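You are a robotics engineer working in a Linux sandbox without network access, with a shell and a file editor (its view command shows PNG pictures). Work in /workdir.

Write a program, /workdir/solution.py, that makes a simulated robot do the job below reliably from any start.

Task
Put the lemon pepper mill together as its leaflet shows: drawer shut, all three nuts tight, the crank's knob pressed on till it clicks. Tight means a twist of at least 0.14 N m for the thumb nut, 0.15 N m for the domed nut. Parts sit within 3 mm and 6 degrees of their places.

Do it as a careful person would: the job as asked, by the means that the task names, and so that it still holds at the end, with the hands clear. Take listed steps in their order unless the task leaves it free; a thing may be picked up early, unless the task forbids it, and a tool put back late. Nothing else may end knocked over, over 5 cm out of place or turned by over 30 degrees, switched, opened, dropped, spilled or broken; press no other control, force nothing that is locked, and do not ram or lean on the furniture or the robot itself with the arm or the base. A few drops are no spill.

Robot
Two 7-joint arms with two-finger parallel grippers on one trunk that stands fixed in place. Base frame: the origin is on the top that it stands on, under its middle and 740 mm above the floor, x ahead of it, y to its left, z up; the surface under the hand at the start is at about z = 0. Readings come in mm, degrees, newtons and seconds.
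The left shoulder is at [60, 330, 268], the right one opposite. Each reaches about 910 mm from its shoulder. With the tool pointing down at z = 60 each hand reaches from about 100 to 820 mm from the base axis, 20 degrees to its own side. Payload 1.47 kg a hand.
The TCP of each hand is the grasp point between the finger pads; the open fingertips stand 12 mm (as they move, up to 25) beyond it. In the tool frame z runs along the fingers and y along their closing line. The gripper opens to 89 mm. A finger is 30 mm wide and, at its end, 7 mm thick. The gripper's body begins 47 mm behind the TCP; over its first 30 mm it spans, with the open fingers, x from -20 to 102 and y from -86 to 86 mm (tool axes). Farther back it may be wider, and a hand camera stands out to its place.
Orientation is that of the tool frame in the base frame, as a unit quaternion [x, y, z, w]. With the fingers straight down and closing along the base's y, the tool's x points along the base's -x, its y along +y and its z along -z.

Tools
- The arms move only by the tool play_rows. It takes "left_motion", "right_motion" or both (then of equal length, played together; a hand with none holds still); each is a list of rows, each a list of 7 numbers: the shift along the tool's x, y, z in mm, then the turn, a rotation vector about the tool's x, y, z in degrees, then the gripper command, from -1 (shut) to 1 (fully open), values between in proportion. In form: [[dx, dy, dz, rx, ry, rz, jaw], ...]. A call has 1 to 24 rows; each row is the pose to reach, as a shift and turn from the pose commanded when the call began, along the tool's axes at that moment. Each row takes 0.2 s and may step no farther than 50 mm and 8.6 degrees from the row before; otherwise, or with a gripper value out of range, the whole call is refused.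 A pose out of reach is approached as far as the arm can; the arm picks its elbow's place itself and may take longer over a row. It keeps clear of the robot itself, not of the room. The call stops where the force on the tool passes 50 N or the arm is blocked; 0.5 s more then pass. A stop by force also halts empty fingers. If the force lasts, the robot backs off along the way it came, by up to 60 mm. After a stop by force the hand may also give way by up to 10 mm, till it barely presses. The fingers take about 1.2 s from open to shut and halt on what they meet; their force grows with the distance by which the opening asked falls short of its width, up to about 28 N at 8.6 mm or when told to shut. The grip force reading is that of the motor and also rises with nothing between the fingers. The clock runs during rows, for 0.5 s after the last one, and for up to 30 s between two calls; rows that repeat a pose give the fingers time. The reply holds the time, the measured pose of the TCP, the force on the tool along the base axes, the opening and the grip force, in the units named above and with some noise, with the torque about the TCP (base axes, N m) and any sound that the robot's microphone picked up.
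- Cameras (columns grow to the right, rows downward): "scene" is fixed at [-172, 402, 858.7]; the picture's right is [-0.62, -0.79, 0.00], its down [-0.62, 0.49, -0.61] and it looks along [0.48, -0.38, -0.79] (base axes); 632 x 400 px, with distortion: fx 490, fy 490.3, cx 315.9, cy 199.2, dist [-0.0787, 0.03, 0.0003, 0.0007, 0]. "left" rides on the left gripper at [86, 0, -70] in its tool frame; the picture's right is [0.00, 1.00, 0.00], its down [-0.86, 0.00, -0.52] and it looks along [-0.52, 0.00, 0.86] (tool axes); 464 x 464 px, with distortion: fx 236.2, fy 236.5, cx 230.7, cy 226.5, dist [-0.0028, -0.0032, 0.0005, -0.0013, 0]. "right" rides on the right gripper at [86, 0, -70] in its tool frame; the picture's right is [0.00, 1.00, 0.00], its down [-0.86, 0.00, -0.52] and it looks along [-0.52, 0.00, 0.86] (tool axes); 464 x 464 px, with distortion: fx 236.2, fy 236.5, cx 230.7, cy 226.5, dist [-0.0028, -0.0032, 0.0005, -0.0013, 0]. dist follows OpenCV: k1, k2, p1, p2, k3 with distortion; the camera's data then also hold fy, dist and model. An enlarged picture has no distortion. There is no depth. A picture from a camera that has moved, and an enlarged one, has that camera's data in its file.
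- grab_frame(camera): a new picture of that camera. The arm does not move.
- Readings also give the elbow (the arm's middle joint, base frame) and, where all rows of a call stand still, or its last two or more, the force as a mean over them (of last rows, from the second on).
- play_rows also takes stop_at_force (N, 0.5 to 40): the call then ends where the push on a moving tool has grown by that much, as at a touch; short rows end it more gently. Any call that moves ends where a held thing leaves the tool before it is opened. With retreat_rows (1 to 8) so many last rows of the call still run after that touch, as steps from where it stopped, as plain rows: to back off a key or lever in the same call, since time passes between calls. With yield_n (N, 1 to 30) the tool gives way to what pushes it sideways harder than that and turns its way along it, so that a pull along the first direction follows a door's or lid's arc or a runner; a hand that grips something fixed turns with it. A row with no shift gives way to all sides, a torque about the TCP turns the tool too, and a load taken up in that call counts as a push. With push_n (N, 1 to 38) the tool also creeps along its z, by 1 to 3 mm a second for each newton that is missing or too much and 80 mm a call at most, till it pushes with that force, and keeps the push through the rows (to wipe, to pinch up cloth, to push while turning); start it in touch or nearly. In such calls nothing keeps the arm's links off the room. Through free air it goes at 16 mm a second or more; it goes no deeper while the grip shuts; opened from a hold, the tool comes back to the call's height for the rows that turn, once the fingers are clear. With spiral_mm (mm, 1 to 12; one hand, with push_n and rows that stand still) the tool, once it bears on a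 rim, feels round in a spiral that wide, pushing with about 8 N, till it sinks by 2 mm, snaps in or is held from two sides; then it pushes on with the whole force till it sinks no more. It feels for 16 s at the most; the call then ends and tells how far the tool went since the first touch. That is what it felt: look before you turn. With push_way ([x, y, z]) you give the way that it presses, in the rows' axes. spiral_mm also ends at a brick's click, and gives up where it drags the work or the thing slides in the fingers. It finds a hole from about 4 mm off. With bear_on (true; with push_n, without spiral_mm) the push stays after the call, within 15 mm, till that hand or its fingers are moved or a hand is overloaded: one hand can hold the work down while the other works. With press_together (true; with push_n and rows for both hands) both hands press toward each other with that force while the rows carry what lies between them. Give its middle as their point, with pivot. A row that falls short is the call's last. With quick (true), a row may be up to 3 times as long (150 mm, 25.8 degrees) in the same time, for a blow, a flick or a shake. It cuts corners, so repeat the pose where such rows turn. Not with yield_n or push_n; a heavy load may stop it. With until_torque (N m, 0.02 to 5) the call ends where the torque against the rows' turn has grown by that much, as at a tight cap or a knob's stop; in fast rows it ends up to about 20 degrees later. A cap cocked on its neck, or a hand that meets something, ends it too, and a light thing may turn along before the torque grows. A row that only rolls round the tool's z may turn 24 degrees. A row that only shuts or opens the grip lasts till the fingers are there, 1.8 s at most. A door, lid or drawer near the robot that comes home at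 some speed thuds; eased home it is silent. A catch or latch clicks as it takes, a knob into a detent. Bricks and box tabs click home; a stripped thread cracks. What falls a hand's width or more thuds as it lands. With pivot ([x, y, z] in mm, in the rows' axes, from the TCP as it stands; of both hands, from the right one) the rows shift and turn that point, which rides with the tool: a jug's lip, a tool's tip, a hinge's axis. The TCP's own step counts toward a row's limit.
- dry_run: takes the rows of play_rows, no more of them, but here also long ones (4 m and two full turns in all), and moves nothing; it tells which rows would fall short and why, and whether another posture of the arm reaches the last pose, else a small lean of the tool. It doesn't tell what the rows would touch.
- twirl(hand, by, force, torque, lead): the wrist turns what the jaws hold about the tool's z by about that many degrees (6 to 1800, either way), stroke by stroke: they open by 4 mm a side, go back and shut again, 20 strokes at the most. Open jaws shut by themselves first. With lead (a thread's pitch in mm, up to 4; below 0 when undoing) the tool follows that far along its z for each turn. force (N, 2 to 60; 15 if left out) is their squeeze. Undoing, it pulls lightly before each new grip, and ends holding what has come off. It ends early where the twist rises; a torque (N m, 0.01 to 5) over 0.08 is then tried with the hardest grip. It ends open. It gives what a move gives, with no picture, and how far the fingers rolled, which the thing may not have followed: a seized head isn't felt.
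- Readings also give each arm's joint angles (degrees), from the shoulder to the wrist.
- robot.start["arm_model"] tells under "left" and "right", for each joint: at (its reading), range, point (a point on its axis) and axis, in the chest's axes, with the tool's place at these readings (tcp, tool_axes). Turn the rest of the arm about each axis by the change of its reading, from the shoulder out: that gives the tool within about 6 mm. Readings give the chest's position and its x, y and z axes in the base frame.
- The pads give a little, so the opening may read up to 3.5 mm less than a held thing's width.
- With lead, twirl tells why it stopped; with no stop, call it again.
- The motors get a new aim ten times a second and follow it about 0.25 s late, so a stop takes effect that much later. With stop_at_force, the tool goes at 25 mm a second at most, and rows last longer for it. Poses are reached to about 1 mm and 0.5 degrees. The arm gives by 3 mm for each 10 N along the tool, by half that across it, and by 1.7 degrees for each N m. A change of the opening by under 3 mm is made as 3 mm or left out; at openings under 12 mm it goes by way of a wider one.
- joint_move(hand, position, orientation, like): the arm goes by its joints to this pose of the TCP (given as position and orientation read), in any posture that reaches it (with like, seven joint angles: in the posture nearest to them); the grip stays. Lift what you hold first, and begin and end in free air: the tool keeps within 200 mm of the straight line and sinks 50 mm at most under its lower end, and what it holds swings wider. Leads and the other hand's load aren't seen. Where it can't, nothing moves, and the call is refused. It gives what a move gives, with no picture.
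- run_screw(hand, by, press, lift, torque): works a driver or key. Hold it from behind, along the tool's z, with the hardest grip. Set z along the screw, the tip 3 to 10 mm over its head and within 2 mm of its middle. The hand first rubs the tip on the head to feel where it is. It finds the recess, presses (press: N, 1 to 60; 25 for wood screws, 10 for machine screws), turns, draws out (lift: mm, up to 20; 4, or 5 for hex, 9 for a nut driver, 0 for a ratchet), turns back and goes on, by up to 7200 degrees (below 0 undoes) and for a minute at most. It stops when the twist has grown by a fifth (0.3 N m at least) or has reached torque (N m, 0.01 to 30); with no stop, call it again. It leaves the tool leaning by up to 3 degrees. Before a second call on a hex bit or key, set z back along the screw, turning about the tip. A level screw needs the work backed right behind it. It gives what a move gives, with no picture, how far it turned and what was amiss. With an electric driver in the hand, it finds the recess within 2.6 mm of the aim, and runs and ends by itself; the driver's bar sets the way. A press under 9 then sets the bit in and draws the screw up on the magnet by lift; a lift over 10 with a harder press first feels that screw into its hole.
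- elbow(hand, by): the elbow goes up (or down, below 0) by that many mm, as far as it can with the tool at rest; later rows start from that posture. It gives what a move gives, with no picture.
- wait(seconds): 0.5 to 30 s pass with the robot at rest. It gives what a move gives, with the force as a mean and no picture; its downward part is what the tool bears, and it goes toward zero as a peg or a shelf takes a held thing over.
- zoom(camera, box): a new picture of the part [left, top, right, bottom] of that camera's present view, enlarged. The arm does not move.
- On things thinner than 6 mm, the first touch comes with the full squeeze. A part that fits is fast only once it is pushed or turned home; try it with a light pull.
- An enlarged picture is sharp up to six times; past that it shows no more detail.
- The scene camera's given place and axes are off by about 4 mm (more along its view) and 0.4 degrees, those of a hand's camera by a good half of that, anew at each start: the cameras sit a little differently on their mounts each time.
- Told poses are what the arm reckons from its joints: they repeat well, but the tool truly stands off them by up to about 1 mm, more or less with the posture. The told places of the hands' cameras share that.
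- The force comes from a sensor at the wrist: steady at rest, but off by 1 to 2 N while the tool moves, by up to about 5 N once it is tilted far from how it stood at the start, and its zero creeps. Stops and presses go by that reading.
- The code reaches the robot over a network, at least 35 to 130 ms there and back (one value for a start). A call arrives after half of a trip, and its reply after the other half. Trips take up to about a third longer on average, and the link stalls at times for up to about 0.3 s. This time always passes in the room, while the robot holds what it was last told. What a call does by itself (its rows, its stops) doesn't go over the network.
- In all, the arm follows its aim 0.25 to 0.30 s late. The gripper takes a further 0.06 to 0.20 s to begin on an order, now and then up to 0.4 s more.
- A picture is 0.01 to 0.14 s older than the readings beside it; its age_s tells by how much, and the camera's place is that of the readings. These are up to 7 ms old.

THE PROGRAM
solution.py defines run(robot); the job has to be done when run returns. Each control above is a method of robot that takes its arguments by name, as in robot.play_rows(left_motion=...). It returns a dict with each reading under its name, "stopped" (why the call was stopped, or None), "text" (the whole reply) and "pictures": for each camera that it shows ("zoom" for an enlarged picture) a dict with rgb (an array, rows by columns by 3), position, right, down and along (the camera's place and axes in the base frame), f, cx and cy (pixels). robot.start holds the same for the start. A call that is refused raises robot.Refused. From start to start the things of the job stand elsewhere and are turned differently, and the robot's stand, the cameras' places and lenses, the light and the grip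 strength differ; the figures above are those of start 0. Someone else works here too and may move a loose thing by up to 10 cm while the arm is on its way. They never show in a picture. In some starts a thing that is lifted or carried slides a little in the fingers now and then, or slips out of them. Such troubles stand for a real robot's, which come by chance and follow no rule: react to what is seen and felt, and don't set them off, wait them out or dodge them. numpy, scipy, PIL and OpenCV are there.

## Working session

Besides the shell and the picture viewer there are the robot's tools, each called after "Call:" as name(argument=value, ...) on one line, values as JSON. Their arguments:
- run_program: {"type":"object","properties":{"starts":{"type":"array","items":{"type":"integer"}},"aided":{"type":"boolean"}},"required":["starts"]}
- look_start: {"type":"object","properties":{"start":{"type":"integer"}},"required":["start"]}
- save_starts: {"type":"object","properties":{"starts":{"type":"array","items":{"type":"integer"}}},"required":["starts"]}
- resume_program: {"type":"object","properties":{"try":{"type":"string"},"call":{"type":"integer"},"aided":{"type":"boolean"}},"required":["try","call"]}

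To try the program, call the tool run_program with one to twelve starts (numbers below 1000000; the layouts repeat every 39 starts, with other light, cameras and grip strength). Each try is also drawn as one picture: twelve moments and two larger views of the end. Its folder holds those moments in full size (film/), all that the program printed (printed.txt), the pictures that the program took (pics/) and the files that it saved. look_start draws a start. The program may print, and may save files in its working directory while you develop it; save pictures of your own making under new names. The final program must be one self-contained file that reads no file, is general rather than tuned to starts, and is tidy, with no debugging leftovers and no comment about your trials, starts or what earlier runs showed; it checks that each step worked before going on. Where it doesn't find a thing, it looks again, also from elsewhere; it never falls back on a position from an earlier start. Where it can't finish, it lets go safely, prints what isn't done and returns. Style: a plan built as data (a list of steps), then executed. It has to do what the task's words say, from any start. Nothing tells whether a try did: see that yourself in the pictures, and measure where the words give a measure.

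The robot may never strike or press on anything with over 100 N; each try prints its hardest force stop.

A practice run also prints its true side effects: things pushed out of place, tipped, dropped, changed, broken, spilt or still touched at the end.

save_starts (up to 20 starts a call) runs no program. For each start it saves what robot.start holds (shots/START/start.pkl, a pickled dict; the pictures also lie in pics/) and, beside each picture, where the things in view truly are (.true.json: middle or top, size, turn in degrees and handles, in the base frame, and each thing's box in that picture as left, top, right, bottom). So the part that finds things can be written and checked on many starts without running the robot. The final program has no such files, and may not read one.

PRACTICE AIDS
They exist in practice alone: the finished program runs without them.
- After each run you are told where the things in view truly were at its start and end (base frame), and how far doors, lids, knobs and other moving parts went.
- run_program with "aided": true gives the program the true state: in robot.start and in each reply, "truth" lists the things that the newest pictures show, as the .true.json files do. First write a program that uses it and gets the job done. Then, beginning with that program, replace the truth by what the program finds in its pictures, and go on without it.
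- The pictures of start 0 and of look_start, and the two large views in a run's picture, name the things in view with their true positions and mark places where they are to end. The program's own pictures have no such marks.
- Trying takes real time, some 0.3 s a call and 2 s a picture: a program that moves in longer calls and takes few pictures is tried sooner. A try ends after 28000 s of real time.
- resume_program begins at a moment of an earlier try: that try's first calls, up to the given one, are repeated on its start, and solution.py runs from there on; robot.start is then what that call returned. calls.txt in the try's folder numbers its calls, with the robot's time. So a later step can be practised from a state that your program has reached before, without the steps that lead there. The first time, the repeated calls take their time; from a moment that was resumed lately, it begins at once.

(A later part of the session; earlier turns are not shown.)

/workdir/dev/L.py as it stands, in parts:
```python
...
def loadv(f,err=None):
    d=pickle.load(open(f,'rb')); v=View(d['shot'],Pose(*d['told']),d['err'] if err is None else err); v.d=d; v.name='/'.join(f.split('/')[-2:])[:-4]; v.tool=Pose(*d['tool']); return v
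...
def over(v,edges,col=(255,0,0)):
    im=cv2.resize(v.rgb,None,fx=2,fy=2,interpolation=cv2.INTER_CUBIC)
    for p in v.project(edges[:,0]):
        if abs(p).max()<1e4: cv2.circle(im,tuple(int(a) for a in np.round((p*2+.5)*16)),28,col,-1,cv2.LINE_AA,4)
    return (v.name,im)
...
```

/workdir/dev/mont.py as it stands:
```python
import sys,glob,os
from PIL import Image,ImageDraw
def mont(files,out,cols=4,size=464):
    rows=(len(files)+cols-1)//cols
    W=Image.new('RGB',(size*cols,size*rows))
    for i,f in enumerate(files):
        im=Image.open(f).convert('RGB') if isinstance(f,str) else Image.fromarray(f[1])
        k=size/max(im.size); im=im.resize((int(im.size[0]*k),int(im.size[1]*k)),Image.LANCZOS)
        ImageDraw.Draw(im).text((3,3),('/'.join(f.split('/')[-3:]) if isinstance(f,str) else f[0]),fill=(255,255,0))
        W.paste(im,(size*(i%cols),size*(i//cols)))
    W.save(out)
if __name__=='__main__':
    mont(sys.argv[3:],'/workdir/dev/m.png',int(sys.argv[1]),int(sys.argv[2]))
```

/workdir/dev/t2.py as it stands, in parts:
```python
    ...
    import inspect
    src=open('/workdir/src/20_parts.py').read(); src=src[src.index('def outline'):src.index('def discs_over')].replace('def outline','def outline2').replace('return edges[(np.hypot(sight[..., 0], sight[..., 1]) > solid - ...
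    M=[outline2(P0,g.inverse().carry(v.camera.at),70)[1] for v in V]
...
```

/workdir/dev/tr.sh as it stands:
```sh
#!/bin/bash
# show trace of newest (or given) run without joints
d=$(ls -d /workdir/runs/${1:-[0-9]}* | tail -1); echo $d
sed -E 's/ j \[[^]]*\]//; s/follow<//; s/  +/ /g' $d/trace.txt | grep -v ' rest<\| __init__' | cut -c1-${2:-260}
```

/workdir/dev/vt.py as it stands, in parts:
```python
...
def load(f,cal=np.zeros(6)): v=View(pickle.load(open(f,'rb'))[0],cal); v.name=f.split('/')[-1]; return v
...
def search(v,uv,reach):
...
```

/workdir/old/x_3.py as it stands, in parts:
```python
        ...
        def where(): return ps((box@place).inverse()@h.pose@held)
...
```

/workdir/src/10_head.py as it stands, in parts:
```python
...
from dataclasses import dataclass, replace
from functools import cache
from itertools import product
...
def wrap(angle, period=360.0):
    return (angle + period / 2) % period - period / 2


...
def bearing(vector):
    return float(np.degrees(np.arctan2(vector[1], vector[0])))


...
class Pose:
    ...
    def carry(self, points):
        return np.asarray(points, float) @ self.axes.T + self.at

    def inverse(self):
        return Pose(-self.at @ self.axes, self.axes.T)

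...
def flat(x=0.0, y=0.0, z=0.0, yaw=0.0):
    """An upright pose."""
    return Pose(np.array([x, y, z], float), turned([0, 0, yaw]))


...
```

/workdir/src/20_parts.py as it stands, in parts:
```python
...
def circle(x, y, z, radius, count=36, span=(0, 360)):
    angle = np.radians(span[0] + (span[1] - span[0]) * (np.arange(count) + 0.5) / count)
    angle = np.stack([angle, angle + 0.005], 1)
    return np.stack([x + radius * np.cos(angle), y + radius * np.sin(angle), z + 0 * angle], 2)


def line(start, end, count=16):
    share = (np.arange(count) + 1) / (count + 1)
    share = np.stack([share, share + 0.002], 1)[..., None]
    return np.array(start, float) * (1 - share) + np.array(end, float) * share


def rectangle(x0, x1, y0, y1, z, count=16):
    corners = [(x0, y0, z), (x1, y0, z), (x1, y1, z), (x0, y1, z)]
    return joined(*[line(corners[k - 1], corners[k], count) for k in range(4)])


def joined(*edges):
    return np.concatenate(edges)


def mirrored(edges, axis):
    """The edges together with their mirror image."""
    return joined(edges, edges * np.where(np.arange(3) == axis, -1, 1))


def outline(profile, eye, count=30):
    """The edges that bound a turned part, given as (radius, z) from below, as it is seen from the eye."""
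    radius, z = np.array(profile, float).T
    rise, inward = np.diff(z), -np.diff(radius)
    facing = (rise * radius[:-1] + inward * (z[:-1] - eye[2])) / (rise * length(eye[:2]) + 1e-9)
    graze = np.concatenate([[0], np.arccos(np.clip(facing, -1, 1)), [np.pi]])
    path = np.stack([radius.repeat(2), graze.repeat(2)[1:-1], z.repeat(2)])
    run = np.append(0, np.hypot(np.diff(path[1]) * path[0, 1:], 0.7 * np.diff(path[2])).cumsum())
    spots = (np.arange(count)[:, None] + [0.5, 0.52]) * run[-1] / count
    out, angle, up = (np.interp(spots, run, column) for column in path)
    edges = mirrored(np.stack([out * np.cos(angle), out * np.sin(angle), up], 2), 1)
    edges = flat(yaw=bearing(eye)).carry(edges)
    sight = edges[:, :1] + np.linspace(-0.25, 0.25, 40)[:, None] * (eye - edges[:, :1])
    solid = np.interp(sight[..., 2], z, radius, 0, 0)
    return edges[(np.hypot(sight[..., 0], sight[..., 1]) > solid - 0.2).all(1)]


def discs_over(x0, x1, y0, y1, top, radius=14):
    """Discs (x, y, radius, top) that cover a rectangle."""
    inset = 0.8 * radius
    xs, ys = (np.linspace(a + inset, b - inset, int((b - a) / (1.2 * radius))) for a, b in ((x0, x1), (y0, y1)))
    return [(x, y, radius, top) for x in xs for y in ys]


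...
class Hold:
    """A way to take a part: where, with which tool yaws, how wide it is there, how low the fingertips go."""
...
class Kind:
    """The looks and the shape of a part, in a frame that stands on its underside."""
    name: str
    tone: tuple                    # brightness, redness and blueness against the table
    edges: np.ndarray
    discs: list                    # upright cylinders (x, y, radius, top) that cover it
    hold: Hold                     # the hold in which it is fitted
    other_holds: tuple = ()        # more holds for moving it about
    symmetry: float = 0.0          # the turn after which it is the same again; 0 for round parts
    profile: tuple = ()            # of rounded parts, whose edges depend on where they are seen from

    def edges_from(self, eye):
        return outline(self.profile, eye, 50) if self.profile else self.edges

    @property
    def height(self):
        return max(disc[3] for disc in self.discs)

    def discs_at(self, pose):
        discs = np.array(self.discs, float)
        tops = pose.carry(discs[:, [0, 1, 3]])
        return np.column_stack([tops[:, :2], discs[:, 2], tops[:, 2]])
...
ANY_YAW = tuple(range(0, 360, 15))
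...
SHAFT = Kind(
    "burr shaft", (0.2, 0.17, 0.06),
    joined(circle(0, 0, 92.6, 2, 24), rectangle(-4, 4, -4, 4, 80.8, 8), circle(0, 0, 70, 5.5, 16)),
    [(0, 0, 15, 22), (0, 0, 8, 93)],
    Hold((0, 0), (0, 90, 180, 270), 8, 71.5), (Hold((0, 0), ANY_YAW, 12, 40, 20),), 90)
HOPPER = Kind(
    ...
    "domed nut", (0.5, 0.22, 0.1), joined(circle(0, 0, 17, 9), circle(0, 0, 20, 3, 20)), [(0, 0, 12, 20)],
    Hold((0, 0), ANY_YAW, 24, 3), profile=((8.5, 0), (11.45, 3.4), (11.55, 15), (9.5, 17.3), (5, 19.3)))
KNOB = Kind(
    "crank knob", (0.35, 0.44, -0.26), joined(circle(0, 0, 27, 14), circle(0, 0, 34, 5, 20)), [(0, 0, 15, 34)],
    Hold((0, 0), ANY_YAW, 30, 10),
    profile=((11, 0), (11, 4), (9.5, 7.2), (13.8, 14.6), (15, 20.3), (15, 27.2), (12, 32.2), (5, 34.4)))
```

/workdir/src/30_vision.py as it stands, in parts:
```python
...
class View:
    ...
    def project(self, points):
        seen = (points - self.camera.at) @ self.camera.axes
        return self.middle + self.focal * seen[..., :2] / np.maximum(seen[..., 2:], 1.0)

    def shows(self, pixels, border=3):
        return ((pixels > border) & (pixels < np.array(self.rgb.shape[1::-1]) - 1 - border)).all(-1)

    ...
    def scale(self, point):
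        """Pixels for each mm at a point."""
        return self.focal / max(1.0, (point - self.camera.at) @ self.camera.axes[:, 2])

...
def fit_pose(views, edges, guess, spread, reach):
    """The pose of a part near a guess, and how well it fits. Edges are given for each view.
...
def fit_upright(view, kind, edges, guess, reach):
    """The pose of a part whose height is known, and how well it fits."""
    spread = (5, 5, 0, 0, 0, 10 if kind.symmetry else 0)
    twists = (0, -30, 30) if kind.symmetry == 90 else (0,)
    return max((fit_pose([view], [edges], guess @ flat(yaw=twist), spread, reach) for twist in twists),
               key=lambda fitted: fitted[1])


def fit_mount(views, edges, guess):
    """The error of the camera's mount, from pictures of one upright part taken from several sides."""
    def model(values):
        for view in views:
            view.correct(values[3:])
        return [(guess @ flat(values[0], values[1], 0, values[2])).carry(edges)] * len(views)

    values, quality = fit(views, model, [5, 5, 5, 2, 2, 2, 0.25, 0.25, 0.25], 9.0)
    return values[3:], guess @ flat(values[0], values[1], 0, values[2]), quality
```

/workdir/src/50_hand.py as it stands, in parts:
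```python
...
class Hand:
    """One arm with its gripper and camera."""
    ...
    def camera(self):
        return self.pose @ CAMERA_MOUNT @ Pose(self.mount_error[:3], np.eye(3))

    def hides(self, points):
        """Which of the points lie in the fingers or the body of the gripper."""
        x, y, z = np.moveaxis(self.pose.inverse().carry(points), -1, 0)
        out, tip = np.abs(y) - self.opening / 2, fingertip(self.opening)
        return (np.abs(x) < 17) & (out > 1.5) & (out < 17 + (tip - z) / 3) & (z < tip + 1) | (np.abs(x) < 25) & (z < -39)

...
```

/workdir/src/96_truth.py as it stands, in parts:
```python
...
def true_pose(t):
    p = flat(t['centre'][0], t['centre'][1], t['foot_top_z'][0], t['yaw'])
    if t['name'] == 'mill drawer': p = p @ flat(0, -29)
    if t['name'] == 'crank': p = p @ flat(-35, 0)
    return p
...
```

```bash
cd /workdir; cat > dev/t8.py <<'E'
exec(open('/workdir/dev/L.py').read().split("if __name__")[0])
out=[]
for f in sorted(glob.glob('/workdir/runs/*/v*.pkl')):
    try:
        d=pickle.load(open(f,'rb'))
        T=[t for t in d['truth'] if t['name']=='burr shaft']
        if not T: continue
        v=loadv(f)
    except Exception as e: continue
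    p=true_pose(T[0]); top=p.carry([0,0,80])
    if v.scale(top)>4 and v.shows(v.project(top),40): out.append(f); print(f, '%.1f'%v.scale(top), T[0]['yaw'], T[0]['tilt'])
pickle.dump(out,open('/workdir/dev/shaftpics.pkl','wb'))
E
python3 dev/t8.py | tail -60; python3 dev/L.py 2 800 runs/031_start37/v04[23]* runs/031_start37/v047* runs/031_start37/v069*
```

```text
/workdir/runs/018_start37/v006_xmeasure.pkl 9.7 37.0 0
/workdir/runs/018_start37/v007_xmeasure.pkl 10.8 37.0 0
/workdir/runs/018_start37/v008_xmeasure.pkl 10.8 -5.0 0
/workdir/runs/018_start37/v010_xmeasure.pkl 9.3 -5.0 0
/workdir/runs/022_start37/v005_xmeasure.pkl 8.9 -5.0 0
/workdir/runs/022_start37/v006_xmeasure.pkl 8.9 -5.0 0
/workdir/runs/025_start37/v002_xmeasure.pkl 8.1 21.0 2
/workdir/runs/026_start37/v001_xmeasure.pkl 8.1 21.0 2
/workdir/runs/026_start37/v002_x.pkl 5.5 21.0 2
/workdir/runs/026_start37/v003_x.pkl 5.8 21.0 2
/workdir/runs/027_start37/v001_xcrank.pkl 4.2 21.0 2
/workdir/runs/029_start37/v001_xcrank.pkl 4.2 21.0 2
/workdir/runs/031_start37/v042_sight.pkl 9.5 37.0 0
/workdir/runs/031_start37/v043_sight.pkl 9.5 37.0 0
/workdir/runs/031_start37/v044_sight.pkl 11.8 37.0 0
/workdir/runs/031_start37/v046_sight.pkl 11.7 4.0 0
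/workdir/runs/031_start37/v047_sight.pkl 9.4 3.0 0
/workdir/runs/031_start37/v052_sight.pkl 4.8 3.0 0
/workdir/runs/031_start37/v062_sight.pkl 4.2 3.0 0
/workdir/runs/031_start37/v069_sight.pkl 8.0 2.0 0
/workdir/runs/031_start37/v071_sight.pkl 10.8 2.0 0
/workdir/runs/031_start37/v074_sight.pkl 7.3 2.0 0
/workdir/runs/031_start37/v081_sight.pkl 7.3 2.0 0
/workdir/runs/031_start37/v088_sight.pkl 7.3 2.0 0
/workdir/runs/031_start37/v095_sight.pkl 7.3 2.0 0
/workdir/runs/031_start37/v102_sight.pkl 7.3 2.0 0
```

View /workdir/dev/m.png

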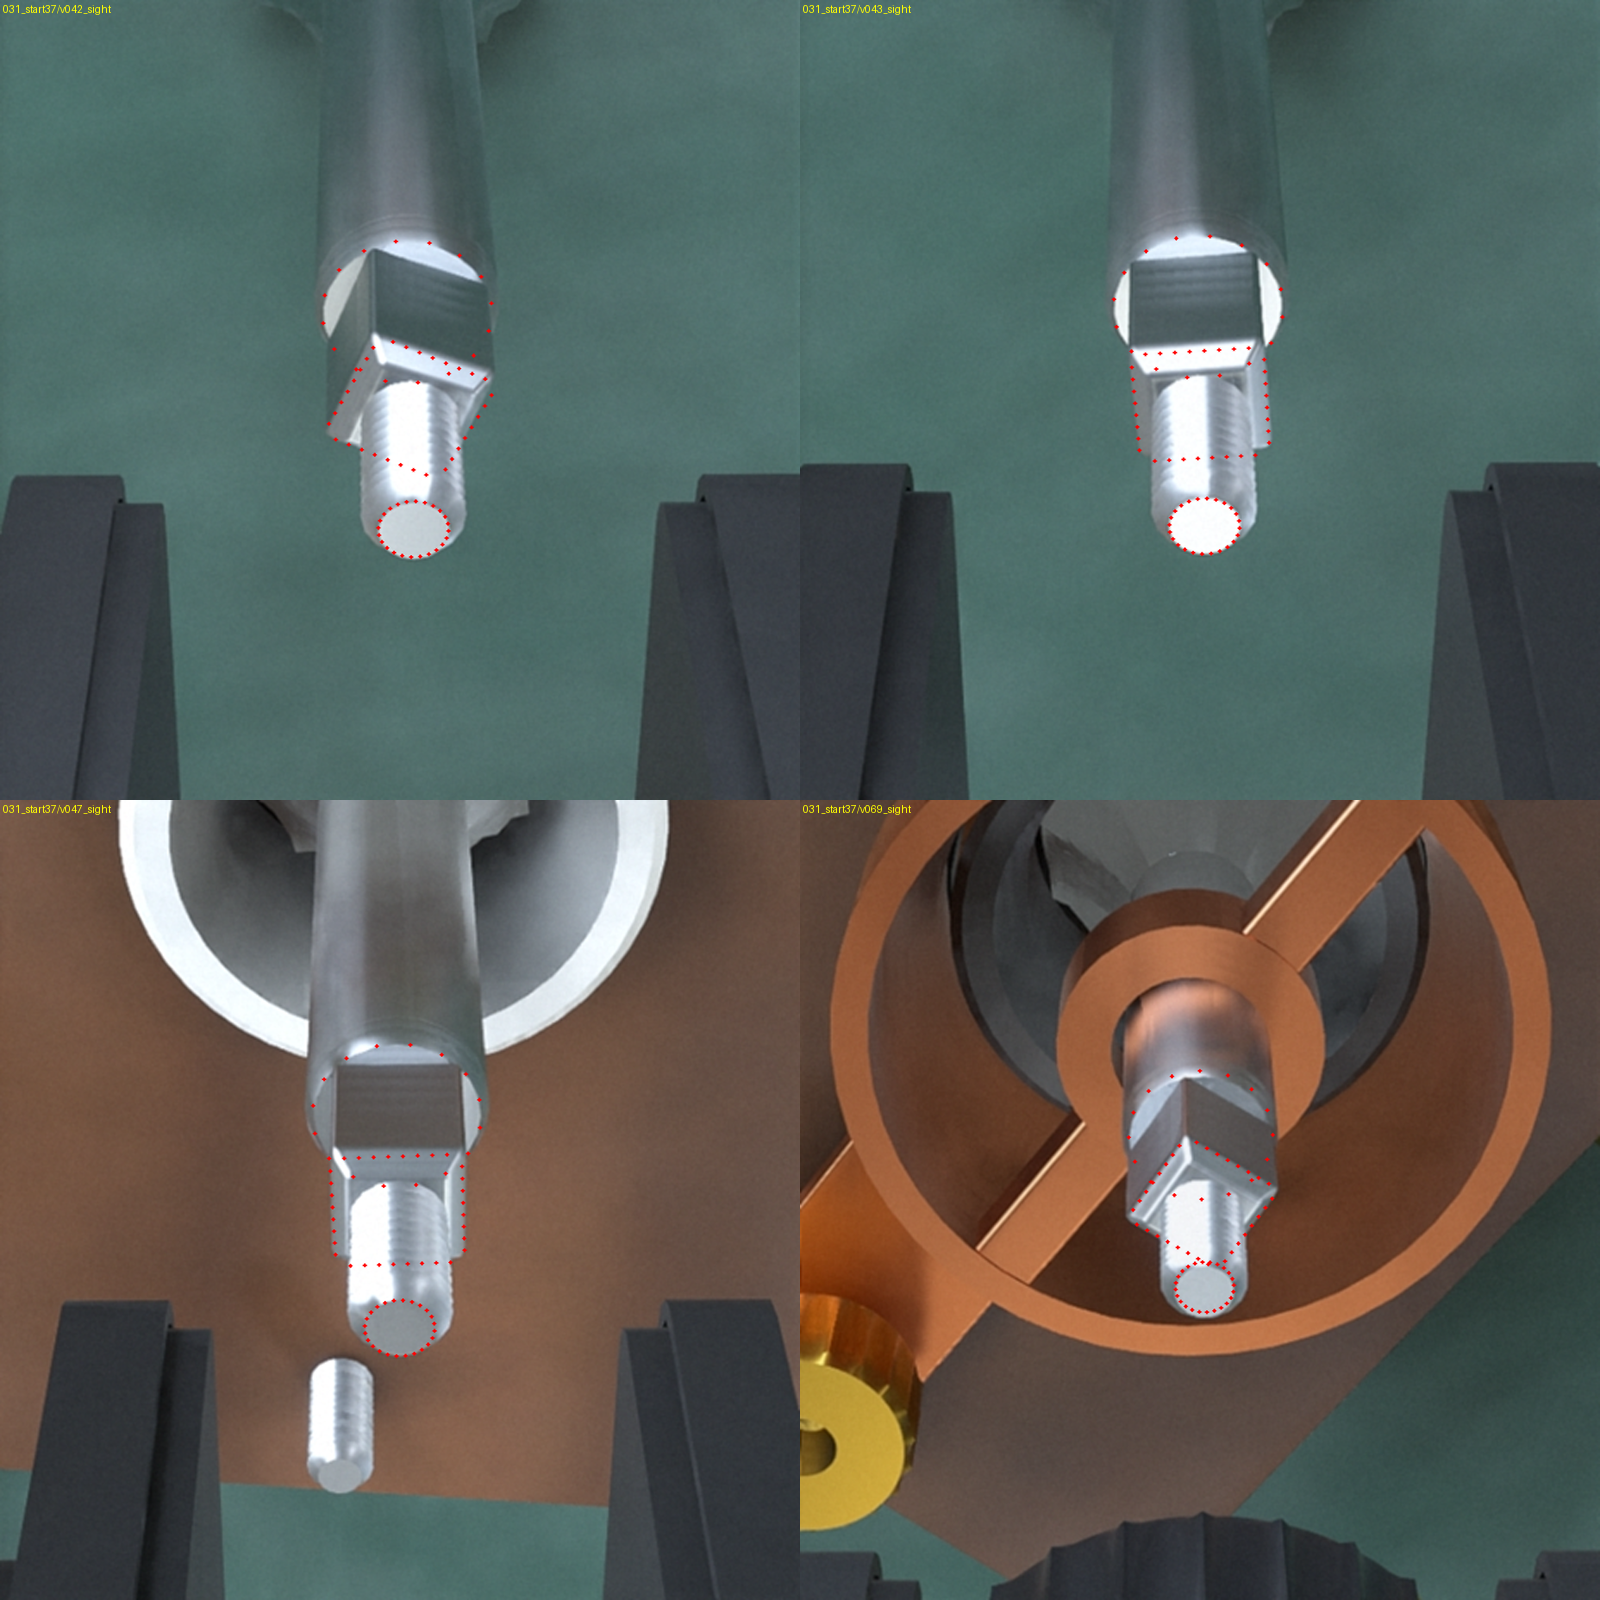

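```bash
cd /workdir; python3 - <<'E'
import re
p='src/20_parts.py'; s=open(p).read()
s=s.replace('''def outline(profile, eye, count=30):''','''def outline(profile, eye, count=50):''')
s=s.replace('''def discs_over(''','''def shaft_head(eye):
    """The edges of the shaft's square and of its threaded end that are seen from the eye."""
    corners = mirrored(mirrored(line((4, 4, 70), (4, 4, 80), 6), 0), 1)
    edges = joined(rectangle(-4, 4, -4, 4, 70, 10), rectangle(-4, 4, -4, 4, 80, 10), corners, circle(0, 0, 92.6, 2, 20))
    x, y, z = np.moveaxis(edges[:, :1] + np.linspace(0, 0.2, 40)[:, None] * (eye - edges[:, :1]), -1, 0)
    solid = np.where(z < 81, np.maximum(abs(x), abs(y)) < 3.7, np.hypot(x, y) < 3.2) & (z < 92)
    thread = flat(yaw=bearing(eye)).carry(mirrored(line((0, 3, 86), (0, 3, 91), 4), 1))
    return joined(edges[~solid.any(1)], thread)


def discs_over(''')
s=s.replace('''    profile: tuple = ()            # of rounded parts, whose edges depend on where they are seen from

    def edges_from(self, eye):
        return outline(self.profile, eye, 50) if self.profile else self.edges
''','''    aspect: object = None          # gives the edges for an eye, where they depend on that

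    def edges_from(self, eye):
        return self.aspect(eye) if self.aspect else self.edges
''')
s=s.replace("(Hold((0, 0), ANY_YAW, 12, 40, 20),), 90)","(Hold((0, 0), ANY_YAW, 12, 40, 20),), 90, shaft_head)")
s=s.replace("rectangle(-4, 4, -4, 4, 80.8, 8)","rectangle(-4, 4, -4, 4, 80, 8)")
s=s.replace("Hold((0, 0), ANY_YAW, 24, 3), profile=((8.5, 0), (11.45, 3.4), (11.55, 15), (9.5, 17.3), (5, 19.3)))","Hold((0, 0), ANY_YAW, 24, 3),\n    aspect=partial(outline, [(8.5, 0), (11.45, 3.4), (11.55, 15), (9.5, 17.3), (5, 19.3)]))")
s=s.replace("profile=((11, 0), (11, 4), (9.5, 7.2), (13.8, 14.6), (15, 20.3), (15, 27.2), (12, 32.2), (5, 34.4)))","aspect=partial(outline, [(11, 0), (11, 4), (9.5, 7.2), (13.8, 14.6), (15, 20.3), (15, 27.2), (12, 32.2), (5, 34.4)]))")
open(p,'w').write(s)
p='src/10_head.py'; s=open(p).read(); s=s.replace("import cache","import cache, partial"); open(p,'w').write(s)
p='src/30_vision.py'; s=open(p).read()
a=s.index('    spread = (5, 5, 0, 0, 0, 10'); b=s.index('def fit_mount')
s=s[:a]+'    return fit_pose([view], [edges], guess, (5, 5, 0, 0, 0, 10 if kind.symmetry else 0), reach)\n\n\n'+s[b:]
open(p,'w').write(s)
E
cat > dev/t9.py <<'E'
exec(open('/workdir/dev/L.py').read().split("if __name__")[0])
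rng=np.random.default_rng(0); ims=[]
for f in pickle.load(open('/workdir/dev/shaftpics.pkl','rb')):
    if not re.search('018|022|v04|v052|v062|v069',f): continue
    v=loadv(f); t=[t for t in v.d['truth'] if t['name']=='burr shaft'][0]; p=true_pose(t)
    h=Hand.__new__(Hand); h.pose=v.tool; h.opening=v.d['opening']
    res=[]
    for k in range(8):
        g0=p@flat(*rng.normal(0,1.0,2),0,rng.uniform(-45,45)); fits=[]
        for tw in (0,-18,18,-36,36):
            g=g0@flat(yaw=tw); e=SHAFT.edges_from(g.inverse().carry(v.camera.at))
            P=g.carry(e[:,:1]); e=e[~h.hides(P+np.linspace(.015,.85,60)[:,None]*(v.camera.at-P)).any(1)]
            fits.append((*fit_upright(v,SHAFT,e,g,3.0),e))
        q,qq,e=max(fits,key=lambda f:f[1]); res.append('%.1f,%.1f/%.0f/%.2f'%(*(q.at-p.at)[:2],wrap(q.yaw-p.yaw,90),qq))
    print(v.name[:3],v.name[12:16],*res); ims.append(over(v,q.carry(e)))
mont(ims,'/workdir/dev/m.png',5,320)
E
python3 dev/t9.py
```

```text
018 v006 -0.3,0.5/-1/0.99 -0.3,0.5/-1/1.00 -0.3,0.5/-1/1.00 -0.3,0.5/-1/1.00 -0.3,0.5/-1/1.00 -0.3,0.5/-1/1.00 -0.3,0.5/-1/0.99 -0.3,0.5/-1/0.99
018 v007 -0.7,0.8/1/0.99 -0.7,0.8/1/0.99 -0.7,0.8/1/0.99 -0.7,0.8/1/0.99 -0.8,0.8/2/0.97 -0.8,0.8/2/0.99 -0.8,0.8/2/0.99 -0.7,0.8/1/0.98
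018 v008 -0.2,0.7/2/0.99 -0.2,0.7/-0/1.00 -0.2,0.7/-0/1.00 -0.2,0.7/-0/1.00 -0.2,0.7/-0/1.00 -0.2,0.7/-0/0.99 -0.2,0.7/2/0.98 -0.3,0.7/-1/1.00
018 v010 -0.5,0.6/-3/0.96 -0.5,0.6/-2/0.95 -0.5,0.6/-3/0.96 -0.5,0.6/-2/0.95 -0.5,0.6/-3/0.96 -0.5,0.6/-3/0.96 -0.5,0.6/-2/0.94 -0.5,0.6/-2/0.95
022 v005 -0.5,0.2/-0/0.94 -0.5,0.2/-0/0.95 -0.5,0.2/-0/0.95 -0.5,0.2/-0/0.94 -0.5,0.2/-0/0.95 -0.5,0.2/-0/0.95 -0.5,0.2/-0/0.94 -0.5,0.2/-0/0.95
022 v006 -0.5,0.2/-0/0.93 -0.5,0.3/-0/0.93 -0.5,0.2/-0/0.93 -0.5,0.2/-0/0.93 -0.6,0.3/-0/0.92 -0.6,0.3/-0/0.93 -0.5,0.3/-0/0.91 -0.5,0.2/-0/0.93
031 v042 -0.3,0.3/-0/0.96 -0.3,0.3/-0/0.96 -0.3,0.3/-0/0.98 -0.3,0.3/-0/0.98 -0.3,0.3/-0/0.98 -0.3,0.3/-0/0.97 -0.3,0.3/-0/0.97 -0.3,0.3/-0/0.98
031 v043 -0.5,0.4/1/1.00 -0.5,0.4/1/1.00 -0.5,0.4/1/1.00 -0.5,0.4/1/0.99 -0.5,0.4/1/1.00 -0.5,0.4/1/1.00 -0.5,0.4/1/1.00 -0.5,0.4/1/1.00
031 v044 -0.4,0.3/1/0.99 -0.4,0.3/1/0.99 -0.4,0.3/1/1.00 -0.3,0.3/0/0.99 -0.4,0.3/1/0.99 -0.3,0.3/0/0.99 -0.4,0.3/1/0.99 -0.4,0.3/0/0.99
031 v046 0.4,-0.2/1/1.00 0.4,-0.2/1/1.00 0.4,-0.2/1/1.00 0.4,-0.2/-1/1.00 0.4,-0.2/1/1.00 0.4,-0.2/1/0.99 0.4,-0.2/0/1.00 0.4,-0.2/1/1.00
031 v047 -0.3,0.7/-0/0.85 -0.1,0.7/-2/0.92 -0.2,0.7/-2/0.92 -0.2,0.7/-2/0.92 -0.1,0.7/-2/0.91 -0.2,0.7/-2/0.92 -0.2,0.7/-2/0.92 -0.2,0.7/-2/0.91
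031 v052 -0.4,0.3/-2/0.91 -0.4,0.3/-2/0.92 -0.4,0.3/-2/0.91 -0.4,0.3/-2/0.91 -0.4,0.3/-2/0.92 -0.4,0.3/-2/0.92 -0.4,0.3/-2/0.92 -0.4,0.3/-2/0.92
031 v062 0.6,0.5/0/0.84 0.6,0.5/-0/0.84 0.6,0.5/0/0.83 0.6,0.5/1/0.84 0.6,0.5/1/0.84 0.6,0.5/0/0.84 -3.5,1.2/-33/0.40 0.6,0.5/0/0.84
031 v069 0.3,0.5/0/0.94 0.3,0.5/0/0.93 0.3,0.5/0/0.95 0.3,0.5/0/0.93 0.3,0.5/0/0.94 0.3,0.5/0/0.97 0.3,0.5/0/0.94 0.3,0.5/0/0.94
```

View /workdir/dev/m.png

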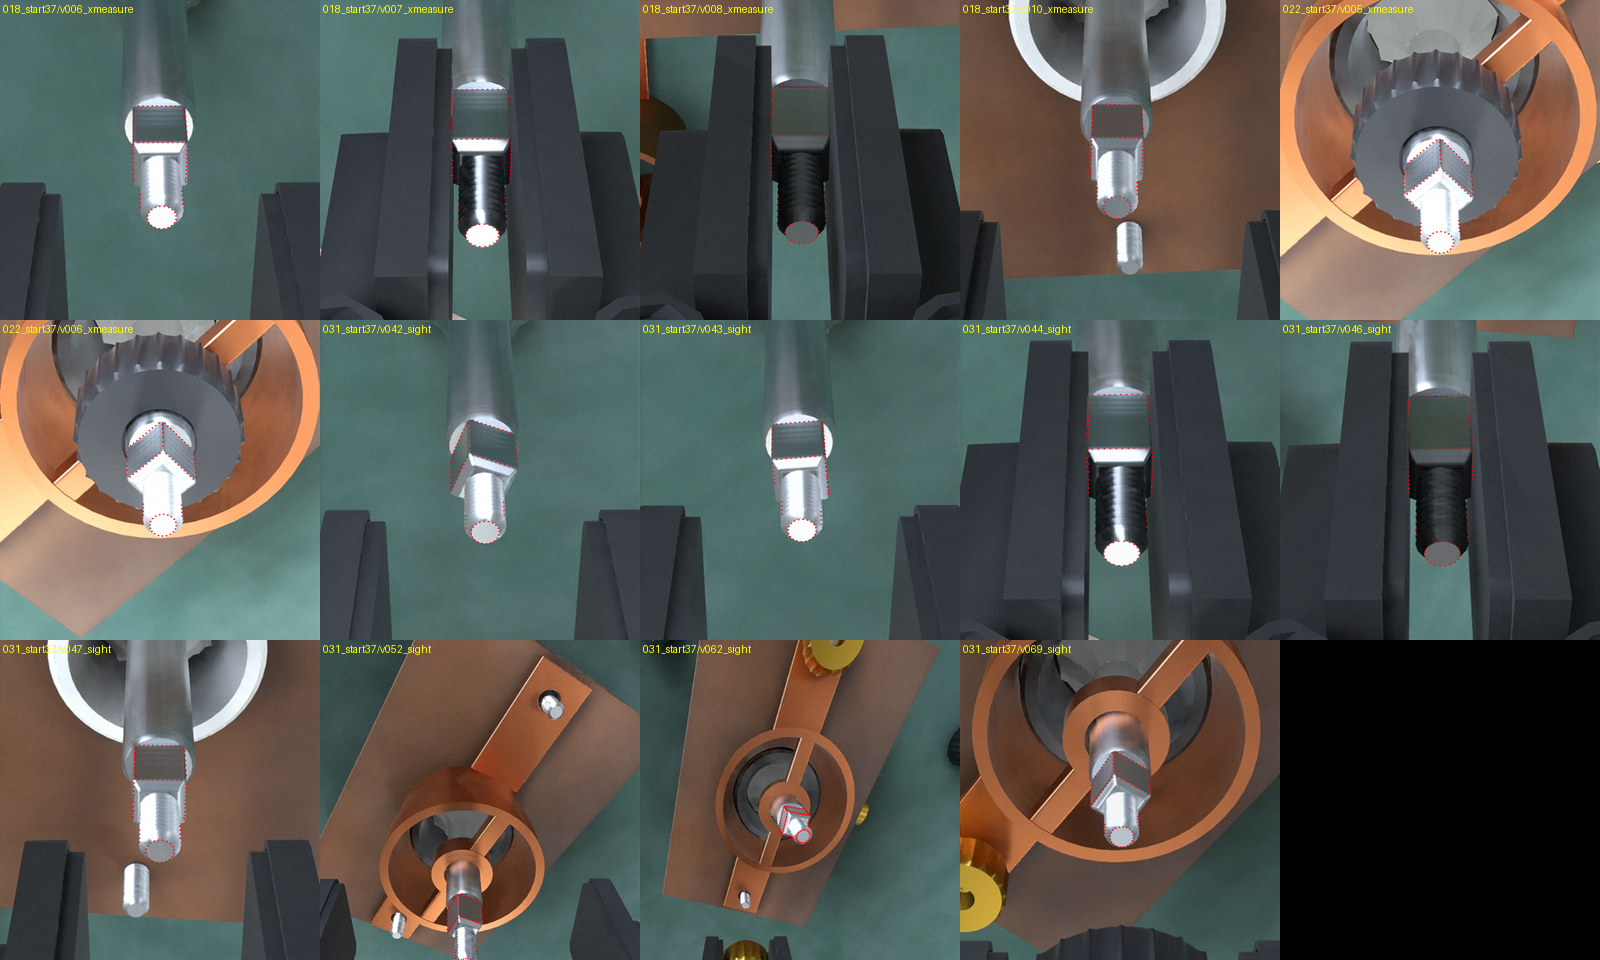

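```bash
cd /workdir; grep -h 'torque grew' runs/0{19,20,21,22,23,24,25}_*/trace.txt runs/031*/trace.txt | sed -E 's/ j \[[^]]*\]//; s/  +/ /g' | cut -c1-330 | head -30; ls old; grep -n until_torque old/* | cut -c1-220 | head -20
```

```text
t: 442.5 l follow [287. -19.4 109.7] yaw 41.3 F [-0.2 0.5 0.3] T [-0.04 -0.03 -0.06] w 22.1 stopped in row 10 (left hand): the torque grew by the amount asked; the commanded pose is now the measured one
t: 698.3 l follow [289.7 41.8 168.5] yaw 42.3 F [-0.5 -0.1 0.1] T [-0.03 -0.03 -0.01] w 23.9 stopped in row 14 (left hand): the torque grew by the amount asked; the commanded pose is now the measured one
t: 624.0 l follow<stroke<tighten<carry_out [286.6 -19.9 109.4] yaw 126.4 F [-0.3 0.3 -0.1] T [-0.03 -0.04 -0.05] w 20.5 stopped in row 5 (left hand): the torque grew by the amount asked; the commanded pose is now the measured one
t: 630.9 l follow<stroke<tighten<carry_out [286.4 -19.9 109.3] yaw 114.7 F [-0.7 0.9 0.9] T [-0.06 -0.03 -0.12] w 20.5 stopped in row 8 (left hand): the torque grew by the amount asked; the commanded pose is now the measured one
t: 802.2 l follow<stroke<tighten<carry_out [292.5 104.9 109.6] yaw 145.6 F [-0.9 0.4 -0.4] T [ 0. -0.09 -0.04] w 20.5 stopped in row 4 (left hand): the torque grew by the amount asked; the commanded pose is now the measured one
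t: 808.5 l follow<stroke<tighten<carry_out [292.5 104.9 109.3] yaw 117.7 F [-0.2 0.3 -0.1] T [-0.05 -0.09 -0.06] w 21.6 stopped in row 7 (left hand): the torque grew by the amount asked; the commanded pose is now the measured one
96_truth.py
x_2.py
x_3.py
x_4.py
x_5.py
x_6.py
x_7.py
x_8.py
x_9.py
x_box.py
x_drawer.py
x_probe.py
x_survey.py
old/x_4.py:21:            ok=h.follow([c@flat(0,0,z+.36,65)],turn=13,until_torque=0.07)
old/x_5.py:20:        ok=h.follow([c@flat(0,0,z+.6,110)],turn=13,until_torque=0.07); z+=.6; truth(robot,'crank','domed')
old/x_6.py:18:        ok=h.follow([c@flat(0,0,z+.25),c@flat(0,0,z+.5,90)],turn=13,until_torque=0.07); z+=.5; truth(robot,'crank','domed',camera='left')
old/x_6.py:22:        ok=h.follow([c@flat(0,0,z,45)],turn=2,until_torque=0.2); truth(robot,'crank','domed','shaft','box',camera='left')
old/x_7.py:13:        ok=h.follow([c@flat(0,0,z,45)],turn=2,until_torque=0.2); truth(robot,'crank','domed','shaft','box',camera='left'); o.rest(); log(o.force)
```

```bash
cd /workdir; sed -n 10,45p old/x_4.py; for d in runs/02[1-6]_*; do echo $d; sed -E 's/ j \[[^]]*\]//; s/  +/ /g' $d/trace.txt | grep -E 'T \[[^]]* -0\.(09|[1-9][0-9]?) ?\]|torque grew' | cut -c1-190 | head -40; done; dev/tr.sh 031 200 | grep -A8 't: 802.2'
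```

```text
        def where(): return ps((box@place).inverse()@h.pose@held)
        via(h,tool(40),200); xmeasure(h,THUMB_NUT,h.pose@held,2)
        h.settle(tool(13)); h.look_at(box.carry([[x,0,78],[x,0,110]]))
        log('met',h.feel(tool(2),3,.6),where()); truth(robot,'box','thumb')
        if (h.pose@held).at[2]>85.5:
            h.play([h.aim] * 3, push_n=3, spiral_mm=3); log('spiral', where()); truth(robot,'box','thumb')
        h.follow([h.aim@flat(0,0,.2,60)],turn=15); log(where()); truth(robot,'box','thumb')
        h.open_to(29); p=xmeasure(h,THUMB_NUT,(h.pose@held).at_height(84),2); c=pointing_down(*p.at[:2],84+6+25.7,y); h.settle(c); z=0
        h.move(c@flat(0,0,0,-65),turn=23)
        for i in range(22):
            h.open_to(0)
            ok=h.follow([c@flat(0,0,z+.36,65)],turn=13,until_torque=0.07)
            if not ok: break
            z+=.36; h.open_to(29); h.move(c@flat(0,0,z,-65),turn=23)
        h.rest(); log(h.torque); truth(robot,'box','thumb')
        h.open_to(29); h.move(c@flat(0,0,z,-45),turn=23); h.rest(); log('zero',h.torque); h.open_to(0)
        for i in range(14):
            h.follow([h.aim@flat(0,0,0,4)],turn=2); h.rest(); log(h.pose.yaw,h.torque,h.force); truth(robot,'thumb')
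            if abs(h.torque[2])>.25: break
        h.open_to(29)
        h.move(h.aim.raised(60)); box=xmeasure(h,BOX,box); truth(robot,'box','thumb')
    save_state('d',H,box=box,boxl=box)
runs/021_start37
t: 442.5 l follow [287. -19.4 109.7] yaw 41.3 F [-0.2 0.5 0.3] T [-0.04 -0.03 -0.06] w 22.1 stopped in row 10 (left hand): the torque grew by the amount asked; the commanded pose is now the 
runs/022_start37
runs/023_start37
t: 599.9 r swing [ 325. -197.2 240.9] yaw -81.6 F [-0.6 -0.8 0.7] T [-0.03 -0.04 -0.1 ] w 0.0 
runs/024_start37
runs/025_start37
t: 698.3 l follow [289.7 41.8 168.5] yaw 42.3 F [-0.5 -0.1 0.1] T [-0.03 -0.03 -0.01] w 23.9 stopped in row 14 (left hand): the torque grew by the amount asked; the commanded pose is now the
runs/026_start37
t: 787.9 l follow [289.5 42. 167.6] yaw 87.1 F [ 0.4 0.6 -0.3] T [-0.06 -0.02 0.12] w 22.1 stopped in row 20 (left hand): the torque grew by the amount asked; the commanded pose is now the m
t: 794.4 l follow [289.5 41.5 167.5] yaw 169.8 F [ 0.2 -0.8 0. ] T [ 0. -0.08 0.1 ] w 23.2 stopped in row 4 (left hand): the torque grew by the amount asked; the commanded pose is now the me
t: 802.2 l stroke<tighten<carry_out [292.5 104.9 109.6] yaw 145.6 F [-0.9 0.4 -0.4] T [ 0. -0.09 -0.04] w 20.5 stopped in row 4 (left hand): the torque grew by the amount asked; the commanded pose is 
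t: 803.2 l open_to<stroke<tighten<carry_out [292.5 104.9 109.6] yaw 145.6 F [-0.3 0.5 -0.3] T [-0.06 -0.06 0.01] w 29.7 
t: 804.0 l move<stroke<tighten [292.9 105.2 109.4] yaw 132.7 F [-0.2 0.3 -0.2] T [-0.03 -0.05 0.01] w 29.7 
t: 805.3 l open_to<stroke<tighten<carry_out [292.6 105.1 109.3] yaw 132.7 F [-1.5 -0.4 0. ] T [-0.04 -0.12 -0.02] w 21.6 
t: 808.5 l stroke<tighten<carry_out [292.5 104.9 109.3] yaw 117.7 F [-0.2 0.3 -0.1] T [-0.05 -0.09 -0.06] w 21.6 stopped in row 7 (left hand): the torque grew by the amount asked; the commanded pose i
t: 809.7 l open_to<stroke<tighten<carry_out [292.5 104.9 109.2] yaw 117.7 F [-0.5 0.5 0. ] T [-0.07 -0.08 0.01] w 29.7 
t: 811.1 l move<tighten<carry_out [292.5 104.3 142. ] yaw 117.7 F [-0.5 0.6 -0.3] T [-0.08 -0.09 0.01] w 29.7 
PIC v066_sight
## fit thumb nut [292. 105.29 78. ] yaw -17.6 tilt 0.0 q 0.98 n 56 moved [-0.38 0.29 0. ] 0.0 TRUE-est [ 0. -0.29 0. ] dyaw 0.0 tilt 0
```

```bash
cd /workdir; for n in 021 027 028 029; do dev/tr.sh $n 150 | grep -A70 -m1 'zero' | grep -v truth | grep '^##\|open_to' | head -36; done; grep -h -A3 'zero' old/x_[789].py old/x_5.py | cut -c1-200; sed -E 's/ j \[[^]]*\]//; s/  +/ /g' runs/02[6-9]*/trace.txt | grep -E 'T \[[^]]* -?0\.[1-9][0-9]? ?\]' | cut -c1-150 | head -50
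```

```text
## zero [-0.02 -0.05 0. ]
t: 449.0 l open_to [286.8 -19.2 110.4] yaw 132.8 F [-0.9 -0.1 0.1] T [-0.07 -0.05 -0.02] w 22.1 
## 129.07323766999002 [ 0. -0.04 0.03] [-0.2 0. -0.2]
## TRUE thumb nut [287. -20. 78.] -5.0 tilt 0 [78.0, 94.0] {}
## TRUE thumb nut [245. -75. 0.] 145.0 tilt 0 [0.0, 16.0] {}
## 124.97383068738782 [-0.03 -0.06 0.03] [-0.3 0.2 0. ]
## TRUE thumb nut [287. -20. 78.] -9.0 tilt 0 [78.0, 94.0] {}
## TRUE thumb nut [245. -75. 0.] 145.0 tilt 0 [0.0, 16.0] {}
## 120.92238632637935 [-0.02 -0.04 0.03] [-0.3 0.3 0. ]
## TRUE thumb nut [287. -20. 78.] -13.0 tilt 0 [78.0, 94.0] {}
## TRUE thumb nut [245. -75. 0.] 145.0 tilt 0 [0.0, 16.0] {}
## 117.07020181440305 [-0.06 -0.03 0.04] [-0.3 0.6 0. ]
## TRUE thumb nut [287. -20. 78.] -16.0 tilt 0 [78.0, 94.0] {}
## TRUE thumb nut [245. -75. 0.] 145.0 tilt 0 [0.0, 16.0] {}
## 113.09684984335132 [-0.08 0.04 0.04] [0. 0.5 0.1]
## TRUE thumb nut [287. -20. 78.] -17.0 tilt 0 [78.0, 94.0] {}
## TRUE thumb nut [245. -75. 0.] 145.0 tilt 0 [0.0, 16.0] {}
## 108.96456704010131 [-0.01 -0.08 -0.01] [-0.4 0.5 0.2]
## TRUE thumb nut [287. -20. 78.] -17.0 tilt 0 [78.0, 94.0] {}
## TRUE thumb nut [245. -75. 0.] 145.0 tilt 0 [0.0, 16.0] {}
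## 104.95362665789094 [-0.03 -0.07 0. ] [-0.4 0.3 0. ]
## TRUE thumb nut [287. -20. 78.] -17.0 tilt 0 [78.0, 94.0] {}
## TRUE thumb nut [245. -75. 0.] 145.0 tilt 0 [0.0, 16.0] {}
## 100.87292637755229 [ 0.01 -0.04 -0.05] [0.2 0.2 0.1]
## TRUE thumb nut [287. -20. 78.] -17.0 tilt 0 [78.0, 94.0] {}
## TRUE thumb nut [245. -75. 0.] 145.0 tilt 0 [0.0, 16.0] {}
## 96.894830637935 [-0.03 -0.01 0.04] [ 0.1 0.4 -0.2]
## TRUE thumb nut [287. -20. 78.] -17.0 tilt 0 [78.0, 94.0] {}
## TRUE thumb nut [245. -75. 0.] 145.0 tilt 0 [0.0, 16.0] {}
## 93.07879964881658 [-0.05 -0.01 0.06] [-0.2 0.4 -0.2]
## TRUE thumb nut [287. -20. 78.] -19.0 tilt 0 [78.0, 94.0] {}
## TRUE thumb nut [245. -75. 0.] 145.0 tilt 0 [0.0, 16.0] {}
## 89.10920195029956 [-0.05 -0.03 0.09] [-0.4 0.4 -0.1]
## TRUE thumb nut [287. -20. 78.] -22.0 tilt 0 [78.0, 94.0] {}
## TRUE thumb nut [245. -75. 0.] 145.0 tilt 0 [0.0, 16.0] {}
## 85.21800184052506 [-0.04 -0.02 0.12] [-0.1 0.4 0.1]
t: 787.9 l follow [289.5 42. 167.6] yaw 87.1 F [ 0.4 0.6 -0.3] T [-0.06 -0.02 0.12] w 22.1 stopped in row 20 (left hand): the torque grew by the amoun
t: 794.4 l follow [289.5 41.5 167.5] yaw 169.8 F [ 0.2 -0.8 0. ] T [ 0. -0.08 0.1 ] w 23.2 stopped in row 4 (left hand): the torque grew by the amount
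```

```bash
cd /workdir; dev/tr.sh 021 150 | sed -n '/zero/,$p' | grep '^## [0-9-]\|thumb nut \[28\|^## zero\|open_to' | cut -c1-90 | paste - - | tail -22; for n in 022 027; do echo $n; dev/tr.sh $n 150 | grep -E '^## -?[0-9]' | head -40 | cut -c1-120; done; grep -n 'torque' old/x_[5789].py | cut -c1-250
```

```text
## zero [-0.02 -0.05 0. ]	t: 449.0 l open_to [286.8 -19.2 110.4] yaw 132.8 F [-0.9 -0.1 0.1] T [-0.07 -0.05 -0.02] w
## 129.07323766999002 [ 0. -0.04 0.03] [-0.2 0. -0.2]	## TRUE thumb nut [287. -20. 78.] -5.0 tilt 0 [78.0, 94.0] {}
## 124.97383068738782 [-0.03 -0.06 0.03] [-0.3 0.2 0. ]	## TRUE thumb nut [287. -20. 78.] -9.0 tilt 0 [78.0, 94.0] {}
## 120.92238632637935 [-0.02 -0.04 0.03] [-0.3 0.3 0. ]	## TRUE thumb nut [287. -20. 78.] -13.0 tilt 0 [78.0, 94.0] {}
## 117.07020181440305 [-0.06 -0.03 0.04] [-0.3 0.6 0. ]	## TRUE thumb nut [287. -20. 78.] -16.0 tilt 0 [78.0, 94.0] {}
## 113.09684984335132 [-0.08 0.04 0.04] [0. 0.5 0.1]	## TRUE thumb nut [287. -20. 78.] -17.0 tilt 0 [78.0, 94.0] {}
## 108.96456704010131 [-0.01 -0.08 -0.01] [-0.4 0.5 0.2]	## TRUE thumb nut [287. -20. 78.] -17.0 tilt 0 [78.0, 94.0] {}
## 104.95362665789094 [-0.03 -0.07 0. ] [-0.4 0.3 0. ]	## TRUE thumb nut [287. -20. 78.] -17.0 tilt 0 [78.0, 94.0] {}
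## 100.87292637755229 [ 0.01 -0.04 -0.05] [0.2 0.2 0.1]	## TRUE thumb nut [287. -20. 78.] -17.0 tilt 0 [78.0, 94.0] {}
## 96.894830637935 [-0.03 -0.01 0.04] [ 0.1 0.4 -0.2]	## TRUE thumb nut [287. -20. 78.] -17.0 tilt 0 [78.0, 94.0] {}
## 93.07879964881658 [-0.05 -0.01 0.06] [-0.2 0.4 -0.2]	## TRUE thumb nut [287. -20. 78.] -19.0 tilt 0 [78.0, 94.0] {}
## 89.10920195029956 [-0.05 -0.03 0.09] [-0.4 0.4 -0.1]	## TRUE thumb nut [287. -20. 78.] -22.0 tilt 0 [78.0, 94.0] {}
## 85.21800184052506 [-0.04 -0.02 0.12] [-0.1 0.4 0.1]	## TRUE thumb nut [287. -20. 78.] -26.0 tilt 0 [78.0, 94.0] {}
## 81.07824688606547 [ 0. -0.07 0.14] [-0.1 0.1 -0.2]	## TRUE thumb nut [287. -20. 78.] -29.0 tilt 0 [78.0, 94.0] {}
## 77.17645547851237 [-0.05 -0.04 0.19] [-0.2 0.6 0. ]	## TRUE thumb nut [287. -20. 78.] -31.0 tilt 0 [78.0, 94.0] {}
t: 482.1 l open_to [287.3 -18.8 110.3] yaw 77.1 F [-0.3 0.3 -0.1] T [-0.04 -0.05 -0.01] w 	## TRUE thumb nut [287. -20. 78.] -31.0 tilt 0 [78.0, 94.0] {}
t: 489.8 l open_to<xpick [243.6 -75.9 54. ] yaw 144.7 F [-1.7 -3. 1.4] T [ 0.21 -0.13 -0.0	
022
027
## 5 [ 0.86 1.07 -2.14] yaw 0.0 tilt 0.5
## 10 [ 1.71 1.32 -3.14] yaw 0.2 tilt 0.6
## 15 [ 3.58 2.4 -5.14] yaw 0.0 tilt 0.6
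## 20 [ 8.09 4.09 -9.36] yaw 0.0 tilt 1.2
## 26 [ 10.12 4.96 -27.67] yaw -0.1 tilt 1.6
old/x_5.py:20:        ok=h.follow([c@flat(0,0,z+.6,110)],turn=13,until_torque=0.07); z+=.6; truth(robot,'crank','domed')
old/x_7.py:13:        ok=h.follow([c@flat(0,0,z,45)],turn=2,until_torque=0.2); truth(robot,'crank','domed','shaft','box',camera='left'); o.rest(); log(o.force)
```

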